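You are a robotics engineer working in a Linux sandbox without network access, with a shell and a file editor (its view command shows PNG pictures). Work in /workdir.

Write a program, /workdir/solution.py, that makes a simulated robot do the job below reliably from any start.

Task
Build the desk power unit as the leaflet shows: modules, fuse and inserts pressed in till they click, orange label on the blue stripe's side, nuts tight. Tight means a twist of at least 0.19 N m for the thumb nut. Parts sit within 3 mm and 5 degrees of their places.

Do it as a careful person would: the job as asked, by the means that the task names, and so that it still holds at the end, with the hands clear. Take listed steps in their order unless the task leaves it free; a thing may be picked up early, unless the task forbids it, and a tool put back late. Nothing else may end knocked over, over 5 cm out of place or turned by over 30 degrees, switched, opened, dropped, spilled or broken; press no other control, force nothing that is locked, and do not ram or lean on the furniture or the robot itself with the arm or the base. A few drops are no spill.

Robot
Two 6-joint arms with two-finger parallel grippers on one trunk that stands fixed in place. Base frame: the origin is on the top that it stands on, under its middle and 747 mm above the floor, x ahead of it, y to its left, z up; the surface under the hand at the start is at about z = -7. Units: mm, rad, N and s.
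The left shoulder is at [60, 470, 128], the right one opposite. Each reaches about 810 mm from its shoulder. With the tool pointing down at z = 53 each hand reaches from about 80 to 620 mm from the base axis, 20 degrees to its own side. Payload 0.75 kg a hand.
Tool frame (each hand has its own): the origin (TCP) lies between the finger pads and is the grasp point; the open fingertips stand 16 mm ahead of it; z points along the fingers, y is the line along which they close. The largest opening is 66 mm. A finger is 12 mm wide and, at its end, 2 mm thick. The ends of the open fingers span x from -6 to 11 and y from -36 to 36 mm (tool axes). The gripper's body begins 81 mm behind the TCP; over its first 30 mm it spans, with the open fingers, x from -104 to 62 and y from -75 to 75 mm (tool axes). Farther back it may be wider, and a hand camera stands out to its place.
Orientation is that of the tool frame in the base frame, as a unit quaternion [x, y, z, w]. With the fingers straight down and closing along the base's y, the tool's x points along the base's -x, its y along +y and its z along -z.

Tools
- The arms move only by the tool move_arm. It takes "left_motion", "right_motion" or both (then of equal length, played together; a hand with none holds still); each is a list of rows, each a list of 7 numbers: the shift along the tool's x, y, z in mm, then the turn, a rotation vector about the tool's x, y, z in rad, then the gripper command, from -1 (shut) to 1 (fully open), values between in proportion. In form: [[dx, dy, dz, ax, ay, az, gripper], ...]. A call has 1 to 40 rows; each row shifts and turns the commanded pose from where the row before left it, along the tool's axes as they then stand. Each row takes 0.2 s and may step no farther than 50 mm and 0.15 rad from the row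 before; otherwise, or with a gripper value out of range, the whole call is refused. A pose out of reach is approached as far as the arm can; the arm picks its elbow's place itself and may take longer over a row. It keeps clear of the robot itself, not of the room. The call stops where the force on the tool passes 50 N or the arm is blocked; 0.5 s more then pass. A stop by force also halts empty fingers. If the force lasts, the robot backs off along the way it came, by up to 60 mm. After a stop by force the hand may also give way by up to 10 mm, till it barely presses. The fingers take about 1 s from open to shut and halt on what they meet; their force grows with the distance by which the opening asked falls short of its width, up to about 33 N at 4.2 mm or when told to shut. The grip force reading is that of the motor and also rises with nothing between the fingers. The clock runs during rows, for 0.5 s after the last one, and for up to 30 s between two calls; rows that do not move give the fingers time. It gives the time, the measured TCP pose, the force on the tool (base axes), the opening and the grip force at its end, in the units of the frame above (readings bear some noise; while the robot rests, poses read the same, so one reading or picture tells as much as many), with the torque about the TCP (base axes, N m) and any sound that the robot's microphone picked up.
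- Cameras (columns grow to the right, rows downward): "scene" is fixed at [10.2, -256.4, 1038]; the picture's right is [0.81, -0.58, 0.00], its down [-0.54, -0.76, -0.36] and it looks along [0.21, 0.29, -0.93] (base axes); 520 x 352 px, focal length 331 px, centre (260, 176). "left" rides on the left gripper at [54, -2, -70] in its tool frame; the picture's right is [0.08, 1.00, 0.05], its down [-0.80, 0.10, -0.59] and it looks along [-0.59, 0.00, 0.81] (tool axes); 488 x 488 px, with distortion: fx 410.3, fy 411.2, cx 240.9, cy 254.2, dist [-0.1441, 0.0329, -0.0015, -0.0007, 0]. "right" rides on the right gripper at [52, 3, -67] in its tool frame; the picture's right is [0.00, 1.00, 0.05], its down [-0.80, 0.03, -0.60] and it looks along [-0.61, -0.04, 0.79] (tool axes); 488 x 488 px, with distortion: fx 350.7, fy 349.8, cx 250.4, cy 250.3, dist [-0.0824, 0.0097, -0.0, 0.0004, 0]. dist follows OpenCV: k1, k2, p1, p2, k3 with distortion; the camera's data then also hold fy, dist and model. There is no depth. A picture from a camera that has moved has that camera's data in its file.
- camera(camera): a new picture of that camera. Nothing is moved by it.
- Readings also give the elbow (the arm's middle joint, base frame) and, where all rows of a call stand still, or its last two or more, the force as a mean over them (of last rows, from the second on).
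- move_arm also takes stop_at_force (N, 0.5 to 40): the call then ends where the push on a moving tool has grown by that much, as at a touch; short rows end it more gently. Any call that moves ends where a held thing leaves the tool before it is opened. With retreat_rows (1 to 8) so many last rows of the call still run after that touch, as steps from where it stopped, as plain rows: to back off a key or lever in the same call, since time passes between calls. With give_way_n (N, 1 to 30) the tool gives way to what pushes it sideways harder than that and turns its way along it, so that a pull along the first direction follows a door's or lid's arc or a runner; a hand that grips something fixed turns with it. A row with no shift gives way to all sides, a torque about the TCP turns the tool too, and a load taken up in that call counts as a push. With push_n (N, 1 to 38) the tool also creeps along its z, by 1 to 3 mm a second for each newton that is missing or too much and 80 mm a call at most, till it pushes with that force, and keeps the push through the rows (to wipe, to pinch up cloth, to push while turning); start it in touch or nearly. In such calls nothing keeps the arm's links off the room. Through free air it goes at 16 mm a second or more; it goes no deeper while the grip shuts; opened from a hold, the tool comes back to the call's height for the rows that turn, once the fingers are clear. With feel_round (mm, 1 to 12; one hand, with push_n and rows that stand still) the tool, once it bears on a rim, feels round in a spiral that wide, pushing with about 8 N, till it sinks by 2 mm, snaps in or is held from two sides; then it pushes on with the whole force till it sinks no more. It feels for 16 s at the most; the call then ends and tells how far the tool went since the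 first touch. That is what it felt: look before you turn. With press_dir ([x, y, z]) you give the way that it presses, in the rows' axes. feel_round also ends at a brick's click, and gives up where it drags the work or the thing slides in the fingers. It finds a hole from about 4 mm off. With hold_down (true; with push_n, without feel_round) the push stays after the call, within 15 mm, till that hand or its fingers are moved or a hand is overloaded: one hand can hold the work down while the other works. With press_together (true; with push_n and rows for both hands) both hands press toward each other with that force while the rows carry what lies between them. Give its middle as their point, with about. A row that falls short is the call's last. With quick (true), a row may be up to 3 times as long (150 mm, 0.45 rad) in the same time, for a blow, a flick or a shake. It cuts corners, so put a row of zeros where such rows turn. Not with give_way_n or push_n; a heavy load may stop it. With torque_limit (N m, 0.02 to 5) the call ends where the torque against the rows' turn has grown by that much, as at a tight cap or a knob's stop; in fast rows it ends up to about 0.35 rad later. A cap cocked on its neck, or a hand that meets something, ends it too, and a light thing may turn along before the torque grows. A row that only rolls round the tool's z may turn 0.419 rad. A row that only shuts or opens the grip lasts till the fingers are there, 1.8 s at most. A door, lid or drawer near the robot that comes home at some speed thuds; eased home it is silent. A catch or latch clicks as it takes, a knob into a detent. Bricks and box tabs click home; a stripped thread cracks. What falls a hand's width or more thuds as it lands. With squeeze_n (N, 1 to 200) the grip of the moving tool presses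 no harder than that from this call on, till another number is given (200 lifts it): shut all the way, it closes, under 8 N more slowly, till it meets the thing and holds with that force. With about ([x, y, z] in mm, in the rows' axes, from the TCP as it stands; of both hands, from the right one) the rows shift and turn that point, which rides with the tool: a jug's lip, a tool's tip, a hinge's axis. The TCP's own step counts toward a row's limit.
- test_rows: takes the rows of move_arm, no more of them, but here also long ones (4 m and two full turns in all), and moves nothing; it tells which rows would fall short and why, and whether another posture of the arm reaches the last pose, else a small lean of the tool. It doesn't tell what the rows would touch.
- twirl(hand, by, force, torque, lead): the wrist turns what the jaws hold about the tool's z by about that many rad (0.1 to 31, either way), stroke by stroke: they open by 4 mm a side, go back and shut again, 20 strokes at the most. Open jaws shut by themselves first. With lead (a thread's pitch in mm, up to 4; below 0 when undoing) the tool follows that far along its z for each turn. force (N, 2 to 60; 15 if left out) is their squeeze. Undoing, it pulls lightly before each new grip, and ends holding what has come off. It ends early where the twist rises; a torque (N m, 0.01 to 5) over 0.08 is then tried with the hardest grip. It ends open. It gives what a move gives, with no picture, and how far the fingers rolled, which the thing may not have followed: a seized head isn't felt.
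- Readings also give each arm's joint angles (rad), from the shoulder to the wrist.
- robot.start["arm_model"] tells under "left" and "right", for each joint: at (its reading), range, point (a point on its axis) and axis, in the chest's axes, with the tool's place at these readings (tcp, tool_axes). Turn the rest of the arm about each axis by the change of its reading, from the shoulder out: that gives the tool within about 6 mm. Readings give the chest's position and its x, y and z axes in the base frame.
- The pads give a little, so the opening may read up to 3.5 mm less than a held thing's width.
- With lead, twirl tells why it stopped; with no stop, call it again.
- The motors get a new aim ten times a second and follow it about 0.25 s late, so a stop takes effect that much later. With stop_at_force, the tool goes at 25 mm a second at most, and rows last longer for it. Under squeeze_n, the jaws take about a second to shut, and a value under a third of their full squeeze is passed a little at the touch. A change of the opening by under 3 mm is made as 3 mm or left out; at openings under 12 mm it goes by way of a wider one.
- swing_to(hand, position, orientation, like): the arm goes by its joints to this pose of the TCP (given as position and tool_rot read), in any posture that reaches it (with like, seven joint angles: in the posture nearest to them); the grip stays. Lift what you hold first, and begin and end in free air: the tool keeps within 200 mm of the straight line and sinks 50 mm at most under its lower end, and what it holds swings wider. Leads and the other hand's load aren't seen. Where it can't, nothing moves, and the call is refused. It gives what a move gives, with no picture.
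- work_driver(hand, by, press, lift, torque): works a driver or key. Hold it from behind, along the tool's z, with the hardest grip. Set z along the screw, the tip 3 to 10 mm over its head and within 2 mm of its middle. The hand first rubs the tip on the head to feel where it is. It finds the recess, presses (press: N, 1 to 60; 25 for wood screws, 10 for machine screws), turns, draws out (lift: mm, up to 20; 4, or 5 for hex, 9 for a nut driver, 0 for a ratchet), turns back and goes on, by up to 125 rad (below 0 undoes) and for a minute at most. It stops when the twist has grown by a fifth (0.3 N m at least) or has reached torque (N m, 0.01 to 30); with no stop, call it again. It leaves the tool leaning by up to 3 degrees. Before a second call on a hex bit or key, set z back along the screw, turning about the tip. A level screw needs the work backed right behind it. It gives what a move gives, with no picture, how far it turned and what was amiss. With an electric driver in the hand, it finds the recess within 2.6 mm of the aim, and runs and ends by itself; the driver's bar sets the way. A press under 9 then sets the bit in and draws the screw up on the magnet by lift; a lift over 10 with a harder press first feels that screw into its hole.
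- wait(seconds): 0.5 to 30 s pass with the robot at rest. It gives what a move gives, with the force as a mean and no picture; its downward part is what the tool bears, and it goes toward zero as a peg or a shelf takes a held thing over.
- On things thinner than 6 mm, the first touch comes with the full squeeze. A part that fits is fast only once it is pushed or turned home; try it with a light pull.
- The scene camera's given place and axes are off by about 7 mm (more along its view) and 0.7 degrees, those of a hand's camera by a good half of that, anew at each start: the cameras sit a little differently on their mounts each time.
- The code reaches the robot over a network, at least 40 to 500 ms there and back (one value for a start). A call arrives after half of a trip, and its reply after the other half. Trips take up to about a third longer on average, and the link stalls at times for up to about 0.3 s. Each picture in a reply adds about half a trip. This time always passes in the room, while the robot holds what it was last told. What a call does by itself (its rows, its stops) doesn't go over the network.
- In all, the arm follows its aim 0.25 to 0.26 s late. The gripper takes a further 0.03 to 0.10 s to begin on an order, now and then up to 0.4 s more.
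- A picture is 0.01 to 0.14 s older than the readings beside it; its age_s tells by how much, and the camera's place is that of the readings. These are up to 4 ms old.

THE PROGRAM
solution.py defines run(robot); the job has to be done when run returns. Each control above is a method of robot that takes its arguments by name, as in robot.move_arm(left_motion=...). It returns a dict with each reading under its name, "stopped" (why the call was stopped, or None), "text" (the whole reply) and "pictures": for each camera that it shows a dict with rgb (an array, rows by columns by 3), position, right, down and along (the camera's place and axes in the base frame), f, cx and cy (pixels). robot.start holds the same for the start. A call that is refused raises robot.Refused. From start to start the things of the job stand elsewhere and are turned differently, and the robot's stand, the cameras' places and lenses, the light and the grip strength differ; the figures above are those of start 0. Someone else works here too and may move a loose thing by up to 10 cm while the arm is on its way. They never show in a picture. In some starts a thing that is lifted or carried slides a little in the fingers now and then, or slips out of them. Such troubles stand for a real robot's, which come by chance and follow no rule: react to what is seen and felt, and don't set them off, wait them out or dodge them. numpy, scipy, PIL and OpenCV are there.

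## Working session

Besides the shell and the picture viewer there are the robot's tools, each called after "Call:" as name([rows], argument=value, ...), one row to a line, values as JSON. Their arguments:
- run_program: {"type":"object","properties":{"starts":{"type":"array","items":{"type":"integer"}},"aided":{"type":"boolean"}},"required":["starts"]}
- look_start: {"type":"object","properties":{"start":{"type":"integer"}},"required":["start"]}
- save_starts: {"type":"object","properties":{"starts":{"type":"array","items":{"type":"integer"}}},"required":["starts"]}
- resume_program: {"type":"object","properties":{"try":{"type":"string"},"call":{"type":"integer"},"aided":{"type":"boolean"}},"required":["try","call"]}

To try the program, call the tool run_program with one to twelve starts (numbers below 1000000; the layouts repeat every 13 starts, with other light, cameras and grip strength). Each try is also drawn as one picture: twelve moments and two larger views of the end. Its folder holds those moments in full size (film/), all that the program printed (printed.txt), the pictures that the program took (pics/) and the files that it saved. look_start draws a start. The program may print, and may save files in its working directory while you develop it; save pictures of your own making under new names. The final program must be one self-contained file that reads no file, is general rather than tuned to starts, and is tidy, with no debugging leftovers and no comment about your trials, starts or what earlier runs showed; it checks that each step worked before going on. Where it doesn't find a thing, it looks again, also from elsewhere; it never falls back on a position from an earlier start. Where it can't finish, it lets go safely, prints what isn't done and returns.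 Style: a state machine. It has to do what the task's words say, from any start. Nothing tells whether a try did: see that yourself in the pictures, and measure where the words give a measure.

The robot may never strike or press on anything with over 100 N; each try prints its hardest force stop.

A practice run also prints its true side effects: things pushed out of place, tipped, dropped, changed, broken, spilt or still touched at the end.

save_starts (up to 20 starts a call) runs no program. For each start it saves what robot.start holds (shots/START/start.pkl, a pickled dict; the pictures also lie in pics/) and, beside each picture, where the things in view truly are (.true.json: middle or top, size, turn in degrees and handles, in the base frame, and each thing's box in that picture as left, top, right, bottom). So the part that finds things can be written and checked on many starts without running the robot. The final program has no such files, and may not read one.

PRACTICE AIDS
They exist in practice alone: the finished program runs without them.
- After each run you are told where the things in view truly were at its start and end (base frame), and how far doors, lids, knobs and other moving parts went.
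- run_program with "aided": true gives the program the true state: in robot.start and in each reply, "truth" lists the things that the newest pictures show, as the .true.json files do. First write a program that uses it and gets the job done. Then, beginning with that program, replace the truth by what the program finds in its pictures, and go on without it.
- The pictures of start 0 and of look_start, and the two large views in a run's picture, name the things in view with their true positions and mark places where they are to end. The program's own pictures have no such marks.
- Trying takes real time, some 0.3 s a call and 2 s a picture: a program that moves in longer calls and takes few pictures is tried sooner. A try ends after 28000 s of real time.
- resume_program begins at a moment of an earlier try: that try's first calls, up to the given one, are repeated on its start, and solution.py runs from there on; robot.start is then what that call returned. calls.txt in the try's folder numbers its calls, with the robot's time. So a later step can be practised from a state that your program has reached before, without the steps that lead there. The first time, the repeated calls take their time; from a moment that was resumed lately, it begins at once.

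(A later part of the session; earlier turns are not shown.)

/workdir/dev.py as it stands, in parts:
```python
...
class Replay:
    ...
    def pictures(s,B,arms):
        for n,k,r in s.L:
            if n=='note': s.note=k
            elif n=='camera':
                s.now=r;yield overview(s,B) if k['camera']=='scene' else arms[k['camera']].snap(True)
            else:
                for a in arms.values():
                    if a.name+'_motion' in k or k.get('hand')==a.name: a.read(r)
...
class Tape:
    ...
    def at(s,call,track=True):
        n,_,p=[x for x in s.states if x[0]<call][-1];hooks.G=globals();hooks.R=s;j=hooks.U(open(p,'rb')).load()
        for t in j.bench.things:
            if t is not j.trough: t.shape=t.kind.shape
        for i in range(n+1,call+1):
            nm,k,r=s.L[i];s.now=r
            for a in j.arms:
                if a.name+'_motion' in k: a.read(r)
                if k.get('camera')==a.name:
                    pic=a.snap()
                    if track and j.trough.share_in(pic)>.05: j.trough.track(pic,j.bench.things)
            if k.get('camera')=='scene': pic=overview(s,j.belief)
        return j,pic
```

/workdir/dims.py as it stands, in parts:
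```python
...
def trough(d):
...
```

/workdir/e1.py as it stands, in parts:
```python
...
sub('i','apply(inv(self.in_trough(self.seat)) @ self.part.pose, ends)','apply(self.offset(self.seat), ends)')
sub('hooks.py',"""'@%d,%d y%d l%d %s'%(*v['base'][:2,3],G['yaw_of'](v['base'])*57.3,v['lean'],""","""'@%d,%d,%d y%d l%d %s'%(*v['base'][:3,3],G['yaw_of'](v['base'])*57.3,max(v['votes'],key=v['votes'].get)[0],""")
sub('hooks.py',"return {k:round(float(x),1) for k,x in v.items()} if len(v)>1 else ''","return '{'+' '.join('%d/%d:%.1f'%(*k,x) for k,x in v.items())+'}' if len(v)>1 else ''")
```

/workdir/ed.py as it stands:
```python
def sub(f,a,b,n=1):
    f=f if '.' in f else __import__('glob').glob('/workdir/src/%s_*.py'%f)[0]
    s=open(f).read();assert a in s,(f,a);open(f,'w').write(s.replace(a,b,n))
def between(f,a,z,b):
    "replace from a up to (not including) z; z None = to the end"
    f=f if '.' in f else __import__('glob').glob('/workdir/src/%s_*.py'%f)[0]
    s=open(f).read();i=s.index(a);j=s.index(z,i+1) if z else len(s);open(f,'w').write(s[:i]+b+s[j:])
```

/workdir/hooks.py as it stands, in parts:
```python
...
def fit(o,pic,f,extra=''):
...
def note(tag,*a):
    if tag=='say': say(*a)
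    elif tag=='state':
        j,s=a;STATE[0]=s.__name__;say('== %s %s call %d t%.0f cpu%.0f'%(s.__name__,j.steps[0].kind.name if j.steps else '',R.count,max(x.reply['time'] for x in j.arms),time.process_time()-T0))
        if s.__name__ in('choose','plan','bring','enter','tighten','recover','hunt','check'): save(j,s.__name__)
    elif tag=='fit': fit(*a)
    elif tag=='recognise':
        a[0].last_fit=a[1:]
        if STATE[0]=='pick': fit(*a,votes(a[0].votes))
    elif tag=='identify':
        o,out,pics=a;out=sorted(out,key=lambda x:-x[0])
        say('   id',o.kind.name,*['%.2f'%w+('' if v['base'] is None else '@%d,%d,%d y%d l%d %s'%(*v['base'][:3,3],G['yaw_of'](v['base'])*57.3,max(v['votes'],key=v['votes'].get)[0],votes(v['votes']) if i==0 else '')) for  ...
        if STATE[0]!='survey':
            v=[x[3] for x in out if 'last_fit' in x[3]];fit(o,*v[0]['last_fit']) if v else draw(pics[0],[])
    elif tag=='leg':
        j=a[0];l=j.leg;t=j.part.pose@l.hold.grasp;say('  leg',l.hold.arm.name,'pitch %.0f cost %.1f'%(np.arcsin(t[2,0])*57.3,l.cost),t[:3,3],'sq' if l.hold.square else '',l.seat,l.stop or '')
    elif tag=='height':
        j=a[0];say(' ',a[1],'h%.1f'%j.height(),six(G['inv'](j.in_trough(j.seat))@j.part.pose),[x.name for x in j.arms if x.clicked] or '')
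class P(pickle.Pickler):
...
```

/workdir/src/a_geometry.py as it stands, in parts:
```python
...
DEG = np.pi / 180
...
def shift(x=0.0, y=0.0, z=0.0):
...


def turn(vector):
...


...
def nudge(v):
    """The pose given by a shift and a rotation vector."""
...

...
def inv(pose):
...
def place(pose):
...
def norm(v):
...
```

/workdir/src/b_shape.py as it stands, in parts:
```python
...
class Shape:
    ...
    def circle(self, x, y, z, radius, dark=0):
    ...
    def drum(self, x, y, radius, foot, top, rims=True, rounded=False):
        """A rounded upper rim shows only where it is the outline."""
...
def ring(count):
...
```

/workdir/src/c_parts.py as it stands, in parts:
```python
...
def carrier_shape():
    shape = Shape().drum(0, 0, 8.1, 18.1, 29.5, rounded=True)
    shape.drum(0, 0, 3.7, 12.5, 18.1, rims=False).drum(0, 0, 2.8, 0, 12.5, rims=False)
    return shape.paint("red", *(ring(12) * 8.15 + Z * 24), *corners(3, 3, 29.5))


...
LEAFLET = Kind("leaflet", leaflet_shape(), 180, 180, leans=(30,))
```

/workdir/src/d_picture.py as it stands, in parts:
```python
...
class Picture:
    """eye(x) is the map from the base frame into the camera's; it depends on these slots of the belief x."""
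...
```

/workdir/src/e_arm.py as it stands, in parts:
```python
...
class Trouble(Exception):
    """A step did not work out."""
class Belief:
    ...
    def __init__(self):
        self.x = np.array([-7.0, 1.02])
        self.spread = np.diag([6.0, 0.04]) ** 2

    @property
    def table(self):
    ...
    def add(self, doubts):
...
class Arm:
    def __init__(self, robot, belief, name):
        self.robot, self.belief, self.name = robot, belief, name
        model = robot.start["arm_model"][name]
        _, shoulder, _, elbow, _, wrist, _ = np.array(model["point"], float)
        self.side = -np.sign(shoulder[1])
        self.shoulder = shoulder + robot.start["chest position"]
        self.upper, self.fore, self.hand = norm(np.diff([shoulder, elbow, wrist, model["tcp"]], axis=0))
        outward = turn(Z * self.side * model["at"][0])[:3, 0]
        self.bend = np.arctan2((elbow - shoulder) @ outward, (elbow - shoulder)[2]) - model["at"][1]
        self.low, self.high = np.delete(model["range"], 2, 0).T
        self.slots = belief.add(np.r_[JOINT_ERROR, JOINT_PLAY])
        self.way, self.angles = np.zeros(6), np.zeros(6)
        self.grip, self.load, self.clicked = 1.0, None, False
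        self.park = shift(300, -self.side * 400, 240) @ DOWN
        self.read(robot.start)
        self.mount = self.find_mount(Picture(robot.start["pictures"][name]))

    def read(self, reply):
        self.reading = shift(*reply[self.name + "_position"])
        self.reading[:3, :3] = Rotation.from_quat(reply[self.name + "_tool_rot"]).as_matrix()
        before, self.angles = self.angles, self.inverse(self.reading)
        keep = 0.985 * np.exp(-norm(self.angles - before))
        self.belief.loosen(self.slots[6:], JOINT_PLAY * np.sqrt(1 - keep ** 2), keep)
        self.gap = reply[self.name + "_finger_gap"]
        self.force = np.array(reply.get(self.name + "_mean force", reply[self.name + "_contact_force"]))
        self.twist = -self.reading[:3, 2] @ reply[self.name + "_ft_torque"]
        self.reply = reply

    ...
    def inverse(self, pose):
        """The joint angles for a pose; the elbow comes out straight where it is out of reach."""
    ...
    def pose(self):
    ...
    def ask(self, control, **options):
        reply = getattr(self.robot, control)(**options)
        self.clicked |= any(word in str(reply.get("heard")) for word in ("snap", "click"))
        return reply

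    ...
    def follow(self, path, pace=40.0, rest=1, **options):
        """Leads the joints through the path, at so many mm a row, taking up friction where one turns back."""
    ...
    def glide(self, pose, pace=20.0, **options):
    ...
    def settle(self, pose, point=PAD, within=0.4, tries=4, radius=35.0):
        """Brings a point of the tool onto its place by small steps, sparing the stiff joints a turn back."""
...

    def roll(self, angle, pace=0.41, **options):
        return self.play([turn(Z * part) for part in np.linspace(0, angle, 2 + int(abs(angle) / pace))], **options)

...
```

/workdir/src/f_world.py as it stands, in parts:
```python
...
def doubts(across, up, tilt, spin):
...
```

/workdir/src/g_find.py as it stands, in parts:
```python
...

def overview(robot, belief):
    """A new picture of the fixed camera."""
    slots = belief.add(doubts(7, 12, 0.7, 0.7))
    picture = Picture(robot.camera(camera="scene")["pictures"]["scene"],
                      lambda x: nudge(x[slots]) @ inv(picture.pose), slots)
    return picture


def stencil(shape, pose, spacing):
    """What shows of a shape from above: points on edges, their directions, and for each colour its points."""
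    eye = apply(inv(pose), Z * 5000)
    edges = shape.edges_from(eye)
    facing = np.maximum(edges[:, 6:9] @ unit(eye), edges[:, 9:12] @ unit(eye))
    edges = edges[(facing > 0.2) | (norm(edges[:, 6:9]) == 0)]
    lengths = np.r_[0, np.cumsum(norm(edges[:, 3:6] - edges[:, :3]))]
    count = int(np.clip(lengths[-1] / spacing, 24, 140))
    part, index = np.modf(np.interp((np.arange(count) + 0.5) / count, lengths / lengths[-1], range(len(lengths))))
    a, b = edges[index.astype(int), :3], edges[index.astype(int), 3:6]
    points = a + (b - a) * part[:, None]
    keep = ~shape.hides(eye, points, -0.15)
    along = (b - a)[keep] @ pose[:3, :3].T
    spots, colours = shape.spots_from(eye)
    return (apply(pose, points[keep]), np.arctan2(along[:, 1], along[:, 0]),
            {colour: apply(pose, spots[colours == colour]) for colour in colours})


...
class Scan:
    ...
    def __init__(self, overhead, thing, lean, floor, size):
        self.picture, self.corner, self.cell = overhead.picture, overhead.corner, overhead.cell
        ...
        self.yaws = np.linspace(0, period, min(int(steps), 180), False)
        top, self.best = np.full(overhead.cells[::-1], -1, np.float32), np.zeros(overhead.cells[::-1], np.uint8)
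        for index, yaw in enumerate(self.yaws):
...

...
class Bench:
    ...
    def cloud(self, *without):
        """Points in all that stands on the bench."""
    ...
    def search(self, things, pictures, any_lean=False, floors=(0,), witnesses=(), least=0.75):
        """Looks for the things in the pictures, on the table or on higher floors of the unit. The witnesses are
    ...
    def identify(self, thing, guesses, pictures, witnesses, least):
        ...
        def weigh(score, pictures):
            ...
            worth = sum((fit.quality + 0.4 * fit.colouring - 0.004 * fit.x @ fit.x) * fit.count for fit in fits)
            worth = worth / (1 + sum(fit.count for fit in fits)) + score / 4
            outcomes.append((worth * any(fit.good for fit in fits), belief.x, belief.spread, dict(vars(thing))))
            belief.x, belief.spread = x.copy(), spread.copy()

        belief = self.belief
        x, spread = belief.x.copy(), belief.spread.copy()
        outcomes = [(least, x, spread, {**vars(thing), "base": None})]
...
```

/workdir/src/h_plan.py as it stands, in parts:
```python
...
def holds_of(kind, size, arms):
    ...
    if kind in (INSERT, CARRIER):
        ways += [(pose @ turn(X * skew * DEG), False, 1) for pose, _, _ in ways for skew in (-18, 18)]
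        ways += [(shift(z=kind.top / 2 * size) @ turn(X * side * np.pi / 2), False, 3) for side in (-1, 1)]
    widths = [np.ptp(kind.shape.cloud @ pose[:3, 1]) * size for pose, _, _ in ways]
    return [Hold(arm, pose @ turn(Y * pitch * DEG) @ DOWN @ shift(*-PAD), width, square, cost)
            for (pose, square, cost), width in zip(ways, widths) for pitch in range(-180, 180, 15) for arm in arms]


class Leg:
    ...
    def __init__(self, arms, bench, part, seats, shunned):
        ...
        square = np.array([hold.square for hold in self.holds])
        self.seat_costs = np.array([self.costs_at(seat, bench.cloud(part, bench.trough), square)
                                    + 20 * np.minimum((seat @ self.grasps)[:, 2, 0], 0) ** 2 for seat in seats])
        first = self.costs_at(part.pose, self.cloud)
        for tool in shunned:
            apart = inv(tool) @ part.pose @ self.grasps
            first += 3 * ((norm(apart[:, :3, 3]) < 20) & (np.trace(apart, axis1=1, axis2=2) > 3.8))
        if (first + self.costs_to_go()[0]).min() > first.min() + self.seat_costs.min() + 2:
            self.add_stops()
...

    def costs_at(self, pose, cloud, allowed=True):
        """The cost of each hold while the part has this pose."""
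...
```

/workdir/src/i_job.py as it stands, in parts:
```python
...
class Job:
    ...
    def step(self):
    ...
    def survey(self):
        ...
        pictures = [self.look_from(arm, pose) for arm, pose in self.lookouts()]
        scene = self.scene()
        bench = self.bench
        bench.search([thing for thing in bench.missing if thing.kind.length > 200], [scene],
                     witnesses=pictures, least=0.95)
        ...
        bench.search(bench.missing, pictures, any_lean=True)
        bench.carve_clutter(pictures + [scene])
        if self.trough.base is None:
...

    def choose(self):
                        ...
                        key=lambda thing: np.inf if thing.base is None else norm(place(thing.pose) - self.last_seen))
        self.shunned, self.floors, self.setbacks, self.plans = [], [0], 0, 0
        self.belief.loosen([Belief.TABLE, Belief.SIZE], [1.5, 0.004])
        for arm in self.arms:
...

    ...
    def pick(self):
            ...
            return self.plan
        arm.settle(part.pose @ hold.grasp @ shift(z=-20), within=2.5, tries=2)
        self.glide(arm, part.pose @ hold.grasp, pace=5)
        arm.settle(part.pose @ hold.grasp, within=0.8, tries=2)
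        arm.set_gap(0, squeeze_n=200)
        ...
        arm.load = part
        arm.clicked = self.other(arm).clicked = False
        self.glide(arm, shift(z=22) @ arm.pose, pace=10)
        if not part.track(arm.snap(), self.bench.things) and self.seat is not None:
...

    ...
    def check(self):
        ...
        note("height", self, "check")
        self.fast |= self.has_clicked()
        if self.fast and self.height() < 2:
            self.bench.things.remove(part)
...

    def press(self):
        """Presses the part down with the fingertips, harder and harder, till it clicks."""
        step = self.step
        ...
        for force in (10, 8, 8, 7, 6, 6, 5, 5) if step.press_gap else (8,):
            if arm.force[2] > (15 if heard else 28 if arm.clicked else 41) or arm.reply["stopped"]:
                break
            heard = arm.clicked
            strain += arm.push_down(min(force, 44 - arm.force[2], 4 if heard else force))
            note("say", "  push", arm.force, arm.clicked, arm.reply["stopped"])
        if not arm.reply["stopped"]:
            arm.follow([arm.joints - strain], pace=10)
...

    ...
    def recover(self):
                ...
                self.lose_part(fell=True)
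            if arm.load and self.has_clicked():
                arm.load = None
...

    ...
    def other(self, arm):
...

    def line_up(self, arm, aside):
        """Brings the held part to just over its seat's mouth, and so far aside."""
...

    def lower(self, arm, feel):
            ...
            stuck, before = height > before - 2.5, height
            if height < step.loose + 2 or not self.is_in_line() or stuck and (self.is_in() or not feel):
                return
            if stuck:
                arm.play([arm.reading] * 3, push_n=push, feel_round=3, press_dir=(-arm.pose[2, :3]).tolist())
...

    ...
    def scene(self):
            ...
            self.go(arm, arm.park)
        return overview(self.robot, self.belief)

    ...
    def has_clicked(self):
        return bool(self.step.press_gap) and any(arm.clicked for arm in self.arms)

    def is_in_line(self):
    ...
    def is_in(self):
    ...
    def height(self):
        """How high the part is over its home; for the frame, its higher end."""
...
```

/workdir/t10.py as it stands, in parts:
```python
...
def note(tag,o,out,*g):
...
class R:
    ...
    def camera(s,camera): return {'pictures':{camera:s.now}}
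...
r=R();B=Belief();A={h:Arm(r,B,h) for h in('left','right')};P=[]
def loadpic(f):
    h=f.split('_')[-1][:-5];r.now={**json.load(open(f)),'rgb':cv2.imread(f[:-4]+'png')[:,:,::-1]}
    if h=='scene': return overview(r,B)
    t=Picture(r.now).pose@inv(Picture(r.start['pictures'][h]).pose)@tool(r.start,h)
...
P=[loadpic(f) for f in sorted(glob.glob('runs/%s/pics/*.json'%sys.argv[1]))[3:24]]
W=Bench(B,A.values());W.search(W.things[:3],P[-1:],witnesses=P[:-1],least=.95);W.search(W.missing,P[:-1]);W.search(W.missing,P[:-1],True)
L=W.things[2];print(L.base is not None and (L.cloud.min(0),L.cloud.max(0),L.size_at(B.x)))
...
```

View /workdir/v/m.png

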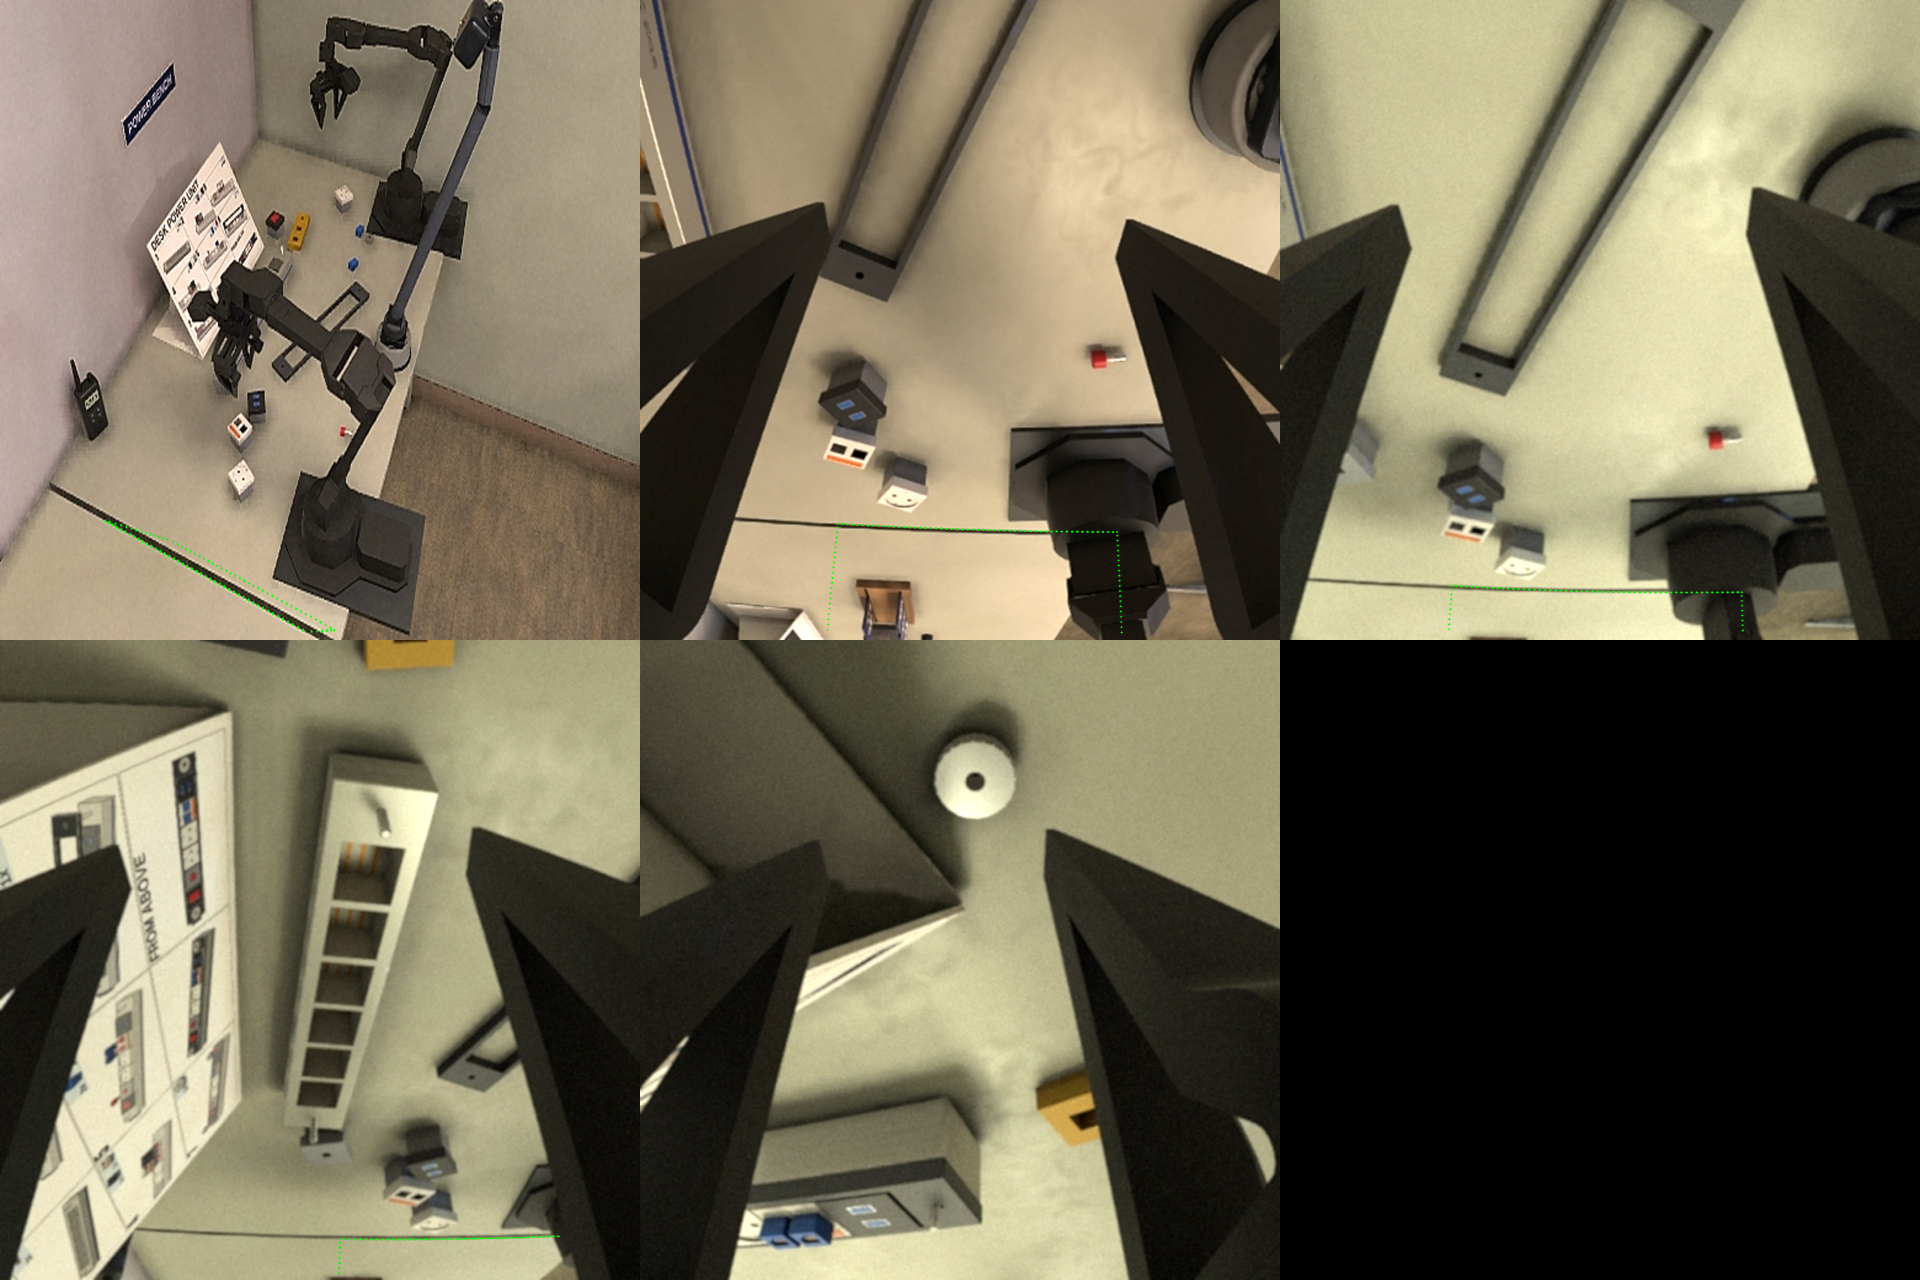

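```bash
cd /workdir
cat > e7.py <<'EOF'
from ed import *
# leaflet and the first scene picture
between('g','def overview(','def stencil','''def overview(reply, belief):
    """The fixed camera's picture in this reply."""
    slots = belief.add(doubts(7, 12, 0.7, 0.7))
    picture = Picture(reply["pictures"]["scene"], lambda x: nudge(x[slots]) @ inv(picture.pose), slots)
    return picture


''')
sub('i','return overview(self.robot, self.belief)','return overview(self.robot.camera(camera="scene"), self.belief)')
sub('i','''        scene = self.scene()
        bench = self.bench
        bench.search([thing for thing in bench.missing if thing.kind.length > 200], [scene],''','''        scenes = [overview(self.robot.start, self.belief), self.scene()]
        bench = self.bench
        bench.search([thing for thing in bench.missing if thing.kind.length > 200], scenes,''')
sub('i','pictures + [scene])','pictures + scenes[1:])')
sub('g','''        top, self.best =''','''        if thing.kind is LEAFLET:  # It stands with its face toward the robot.
            self.yaws = self.yaws[np.cos(self.yaws) < -0.7]
        top, self.best =''')
sub('dev.py','overview(s,B)',"overview(s.camera('scene'),B)");sub('dev.py','overview(s,j.belief)',"overview(s.camera('scene'),j.belief)");sub('t10.py','overview(r,B)',"overview(r.camera('scene'),B)")
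# twins
sub('g','''            worth = worth / (1 + sum(fit.count for fit in fits)) + score / 4
''','''            worth = worth / (1 + sum(fit.count for fit in fits)) + score / 4
            worth -= 0.25 * any(norm(twin.cloud.mean(0) - thing.cloud.mean(0)) < 1.2 * width for twin in twins)
''')
sub('g','''        belief = self.belief
        x, spread = belief.x.copy()''','''        belief, width = self.belief, thing.kind.width
        twins = [one for one in self.things if one.kind is thing.kind and one is not thing and one.base is not None]
        x, spread = belief.x.copy()''')
# grasps
between('h','        ways += [(pose @ turn(X * skew','    widths =','''        ways += [(shift(z=kind.top / 2 * size) @ turn(X * side * np.pi / 2), False, 3) for side in (-1, 1)]
        ways += [(pose @ turn(X * skew * DEG), False, cost + 1) for pose, _, cost in ways for skew in (-18, 18)]
''')
sub('h','''        self.seat_costs = np.array([self.costs_at(seat, bench.cloud(part, bench.trough), square)
''','''        built = bench.trough.cloud + Z * 10
        beside = np.vstack([bench.cloud(part, bench.trough), built[norm((built - place(seats[0]))[:, :2]) > 70]])
        self.seat_costs = np.array([self.costs_at(seat, beside, square)
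''')
between('h','        for tool in shunned:','        if (first +','''        apart = inv(np.reshape(shunned, (-1, 1, 4, 4))) @ part.pose @ self.grasps
        first += 3.5 * ((norm(apart[..., :3, 3]) < 20) & (np.trace(apart, axis1=2, axis2=3) > 3.8)).sum(0) ** 1.5
''')
sub('c','''    shape.drum(0, 0, 3.7, 12.5, 18.1, rims=False).drum(0, 0, 2.8, 0, 12.5, rims=False)
''','''    shape.drum(0, 0, 3.7, 12.5, 18.1, rims=False).drum(0, 0, 2.8, 0, 12.5, rims=False)
''')
# clicks
sub('e','''        self.spread = np.diag([6.0, 0.04]) ** 2
''','''        self.spread = np.diag([6.0, 0.04]) ** 2
        self.clicks = 0  # How many catches were heard to take in this step, less those heard to come undone.
''')
sub('e','self.grip, self.load, self.clicked = 1.0, None, False','self.grip, self.load = 1.0, None')
sub('e','''        self.clicked |= any(word in str(reply.get("heard")) for word in ("snap", "click"))
''','''        heard = str(reply.get("heard"))
        self.belief.clicks += heard.count("snap") + heard.count("click") - heard.count("pop")
''')
sub('e','''        self.twist = -self.reading[:3, 2] @ reply[self.name + "_ft_torque"]
''','''        self.torque = np.array(reply[self.name + "_ft_torque"])
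        self.twist = -self.reading[:3, 2] @ self.torque
''')
sub('i','''        arm.clicked = self.other(arm).clicked = False
''','''        self.belief.clicks = min(self.belief.clicks, 0)
''')
sub('i','''self.setbacks, self.plans = [], [0], 0, 0
''','''self.setbacks, self.plans, self.belief.clicks = [], [0], 0, 0, 0
''')
sub('i','any(arm.clicked for arm in self.arms)','self.belief.clicks > 0')
sub('i','''        self.fast |= self.has_clicked()
''','''        if step.press_gap:
            self.fast = self.has_clicked() or self.fastenings > 2 and self.height() < 1
''')
sub('i','28 if arm.clicked else','28 if self.has_clicked() else')
sub('i','heard = arm.clicked','heard = self.has_clicked()')
sub('i','''arm.force, arm.clicked, arm.reply["stopped"])
''','''arm.force, self.belief.clicks, arm.reply["stopped"])
            if self.fastenings > 1 and 14 < arm.force[2] < 36 and not self.has_clicked():
                arm.wiggle(1.2)
                note("say", "  wiggled", arm.force, arm.pose[2, 3])
''')
sub('i','''harder and harder, till it clicks."""''','''harder and harder, till it clicks; one that jams is wiggled."""''')
sub('e','''    def roll(self''','''    def wiggle(self, radius):
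        """Leads the tool once round a small level circle."""
        offsets = [*ring(6) * radius, np.zeros(3)]
        self.follow([self.inverse(shift(*offset) @ self.pose) for offset in offsets], pace=1.5, rest=2)

    def roll(self''')
sub('i','if arm.load and self.has_clicked():','if arm.load and self.seat is not None and self.has_clicked() and self.is_in():')
sub('hooks.py',"[x.name for x in j.arms if x.clicked] or ''","j.belief.clicks or ''")
# touching with the body of the hand
sub('i','''        arm.settle(part.pose @ hold.grasp @ shift(z=-20), within=2.5, tries=2)
        self.glide(arm, part.pose @ hold.grasp, pace=5)
''','''        self.mind_hand(arm)
        arm.settle(part.pose @ hold.grasp @ shift(z=-20), within=2.5, tries=2)
        self.mind_hand(arm)
        self.glide(arm, part.pose @ hold.grasp, pace=5)
''')
sub('i','''    def line_up(self''','''    def mind_hand(self, arm):
        """A torque about the fingertips tells that the hand bears on something farther back."""
        if norm(arm.torque) > 0.6 + 0.15 * self.setbacks:
            raise Trouble(f"the {arm.name} hand touches something")

    def line_up(self''')
sub('i','''            if height < step.loose + 2 or not self.is_in_line() or stuck and (self.is_in() or not feel):
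                return
''','''            if height < step.loose + 2 or stuck and (self.is_in() or not feel):
                return
            if not self.is_in_line() or norm(arm.torque) > 1.3:
                return
''')
sub('t_find.py',"W.search(W.things[:3],P[-1:],","W.search(W.things[:3],[overview(A['left'].robot.start,B),P[-1]],")
EOF
python e7.py && awk 'length>120{print FILENAME":"FNR": "$0}' src/*.py | grep -v note; python t6.py 029_start110 372 | cut -c1-150 | head -5; R=$(cd runs; ls -d 029*); (python t_find.py $R > v/f1.txt 2>&1 &) ; python t_find.py 13 14 15 16 17 18 19 20 21 22 23 24 > v/f2.txt 2>&1; cat v/f1.txt v/f2.txt | sed 's/ parH.*netI\(.*\) fusC.*/ netI\1/'
```

```text
/workdir/runs/029_start110/state372_plan.pkl 3.7s [ 652.5 -212.    -0.4] [(array([ 478.9, -172.5,   -6.9]), array([676.9, 286. , 274.6]))]
  right first 7.1 togo 16.0 w31 slack 0.18 z [ 0.1  0.5 -0.9] y [ 1.  -0.3 -0.1] [62. 54. 45. 35. 46. 24. 65.]
  right first 8.2 togo 17.7 w31 slack 0.26 z [ 0.1  0.7 -0.7] y [ 1.  -0.3 -0.1] [62. 55. 46. 45. 58. 49. 45.]
  right first 8.2 togo 17.7 w31 slack 0.26 z [ 0.1  0.7 -0.7] y [-1.   0.3  0.1] [62. 54. 46. 39. 68. 39. 40.]
  right first 10.2 togo 16.0 w31 slack 0.16 z [ 0.1  0.5 -0.9] y [-1.   0.3  0.1] [62. 53. 44. 31. 78. 37.  2.]
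029_start105 14+45s sz-0.006 covF127/90 socT138/116 leaL139/100 netI112
029_start108 11+26s sz+0.002 covF133 socT131/116 leaL139 netI116
029_start109 11+23s sz+0.005 covF132 socT120/104 leaL130/86 netI112
029_start110 10+24s sz-0.005 covF141/92 socT134/115 leaL144/92 netI94/0(d10 y117 s0)
029_start111 12+22s sz-0.005 covF124/85 socT135/118 leaL146/144 netI120
029_start112 11+23s sz-0.002 covF133/105 socT131/115 leaL148/119 netI119/0
029_start113 12+21s sz-0.001 covF141 socT133/116 leaL141/141 netI120
029_start114 12+21s sz-0.011 covF132 socT126/109 leaL145/98 netI116
029_start115 13+21s sz+0.004 covF139 socT133/104 leaL148/109 netI124
029_start116 11+23s sz-0.016 covF136/103 socT140/109 leaL144/144 netI125
13 11+18s sz-0.008 covF141 socT128/108 leaL104/88 netI120
14 11+25s sz-0.009 covF129 socT127/107 leaL142/82 netI115
15 10+18s sz-0.006 covF139 socT131/120 leaL151/94 netI123
16 9+20s sz-0.001 covF133 socT133/78 leaL134/89 netI121
17 12+20s sz+0.002 covF121 socT128/112 leaL139/71 netI117
18 14+21s sz-0.006 covF136/99 socT120/106 leaL139/101 netI120/0
19 12+18s sz-0.003 covF139 socT133/117 leaL141/83 netI98
20 11+19s sz-0.013 covF130 socT126/108 leaL109/84 netI120
21 12+21s sz-0.003 covF134/124 socT137/119 leaL136/135 netI116
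22 13+23s sz-0.006 covF131 socT135/118 leaL146/99 netI120
23 10+19s sz-0.013 covF131 socT133/118 leaL145/102 netI106
24 11+17s sz+0.004 covF141/95 socT134/115 leaL143 netI115/0
```

```bash
cd /workdir && ls && wc -l src/*.py
```

```text
__pycache__
build.py
crop.py
dev.py
dims.py
e1.py
e2.py
e3.py
e4.py
e5.py
e6.py
e7.py
ed.py
ex.py
exp.py
fake.py
hooks.py
kin.py
mont.py
o.sh
old
pics
runs
s.py
shots
solution.py
src
start0
t1.py
t10.py
t2.py
t3.py
t4.py
t5.py
t6.py
t7.py
t8.py
t9.py
t_find.py
t_held.py
t_scan.py
t_scan2.py
t_slide.py
t_views.py
tr.py
tw.py
util.py
v
  104 src/a_geometry.py
  113 src/b_shape.py
  143 src/c_parts.py
  222 src/d_picture.py
  263 src/e_arm.py
  118 src/f_world.py
  222 src/g_find.py
  172 src/h_plan.py
  554 src/i_job.py
 1911 total
```

```bash
cd /workdir && cat build.py fake.py | head -150
```

```text
# build.py final | dev [RUN/stateN_x.pkl]
import glob,sys,re
s='\n\n'.join(open(f).read() for f in sorted(glob.glob('/workdir/src/*.py')))
if sys.argv[1]=='final': s=''.join(l for l in s.splitlines(True) if not l.strip().startswith('note('))
else: s+='''

import sys; sys.path.insert(0,'/workdir')
import hooks
note=hooks.note
def run(robot): hooks.main(globals(),robot,%r)
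'''%(sys.argv[2] if len(sys.argv)>2 else None)
open('/workdir/solution.py','w').write(s)
# dev: kinematic stand-in with blind vision for smoke tests:  python fake.py START(13..24)
import sys,os,numpy as np,dev,hooks
from dev import util,tool,nudge,place,norm,Rotation
n=int(sys.argv[1]);T=dev.survey(n)[3] if n>12 else util.truth(n)
g={'__name__':'sol'};exec(compile(open('/workdir/solution.py').read(),'solution.py','exec'),g)
class Fake:
    Refused=type('Refused',(Exception,),{})
    def __init__(s,n): s.start=util.start(n);s.r=dict(s.start);s.r['pictures']={};s.r['stopped']=None;s.T={h:tool(s.start,h) for h in('left','right')}
    def camera(s,camera): return {'pictures':{camera:s.start['pictures'][camera]}}
    def move_arm(s,**k):
        st=hooks.STATE[0];s.r['heard']='snap' if st=='press' else None;s.r['stopped']='torque' if 'torque_limit' in k else None
        for h in s.T:
            for row in k.get(h+'_motion',[]):
                assert norm(np.array(row[:3]))<=50 and(norm(np.array(row[3:6]))<=.15 or norm(np.array(row[:5]))<1e-6 and abs(row[5])<.419),row
                s.T[h]=s.T[h]@nudge(np.array(row[:6]));s.r[h+'_finger_gap']=33+33*row[6] if row[6]>-1 else 24.3 if st=='tighten' else J[0].leg.hold.width;s.r['time']+=.2
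            s.r[h+'_position']=place(s.T[h]);s.r[h+'_tool_rot']=Rotation.from_matrix(s.T[h][:3,:3]).as_quat();s.r[h+'_ft_torque']=[0,0,.5*(s.r[h+'_finger_gap']<26)]
        s.r['time']+=.8;return dict(s.r)
J=[];init=g['Job'].__init__
def i2(s,r): init(s,r);J.append(s);s.belief.x[1]=[t for t in T if t['name']=='cover frame'][0]['size'][0]/338
g['Job'].__init__=i2;g['DEAD_BAND']*=0
def search(s,things,*a,**k):
    for o in things:
        if o.base is None:
            t=[t for t in T if t['name']==o.kind.name][0];T.remove(t);c,y,_=dev.trest(t)
            if t['name']=='leaflet': s.belief.x[2]=t['size'][0]/425;c=c+19*np.array([np.cos(y),np.sin(y),0])
            o.rest(c,y,o.kind.leans[0])
g['Bench'].search=search;g['Bench'].carve_clutter=lambda s,p:0;g['Thing'].track=lambda *a:True
g['Thing'].recognise=lambda *a:type('F',(),{'good':True});hooks.save=lambda *a:0;hooks.Log.put=lambda *a:0
d='/tmp/fake_start%d'%n;os.makedirs(d,exist_ok=True);os.chdir(d)
g['run'](Fake(n))
```

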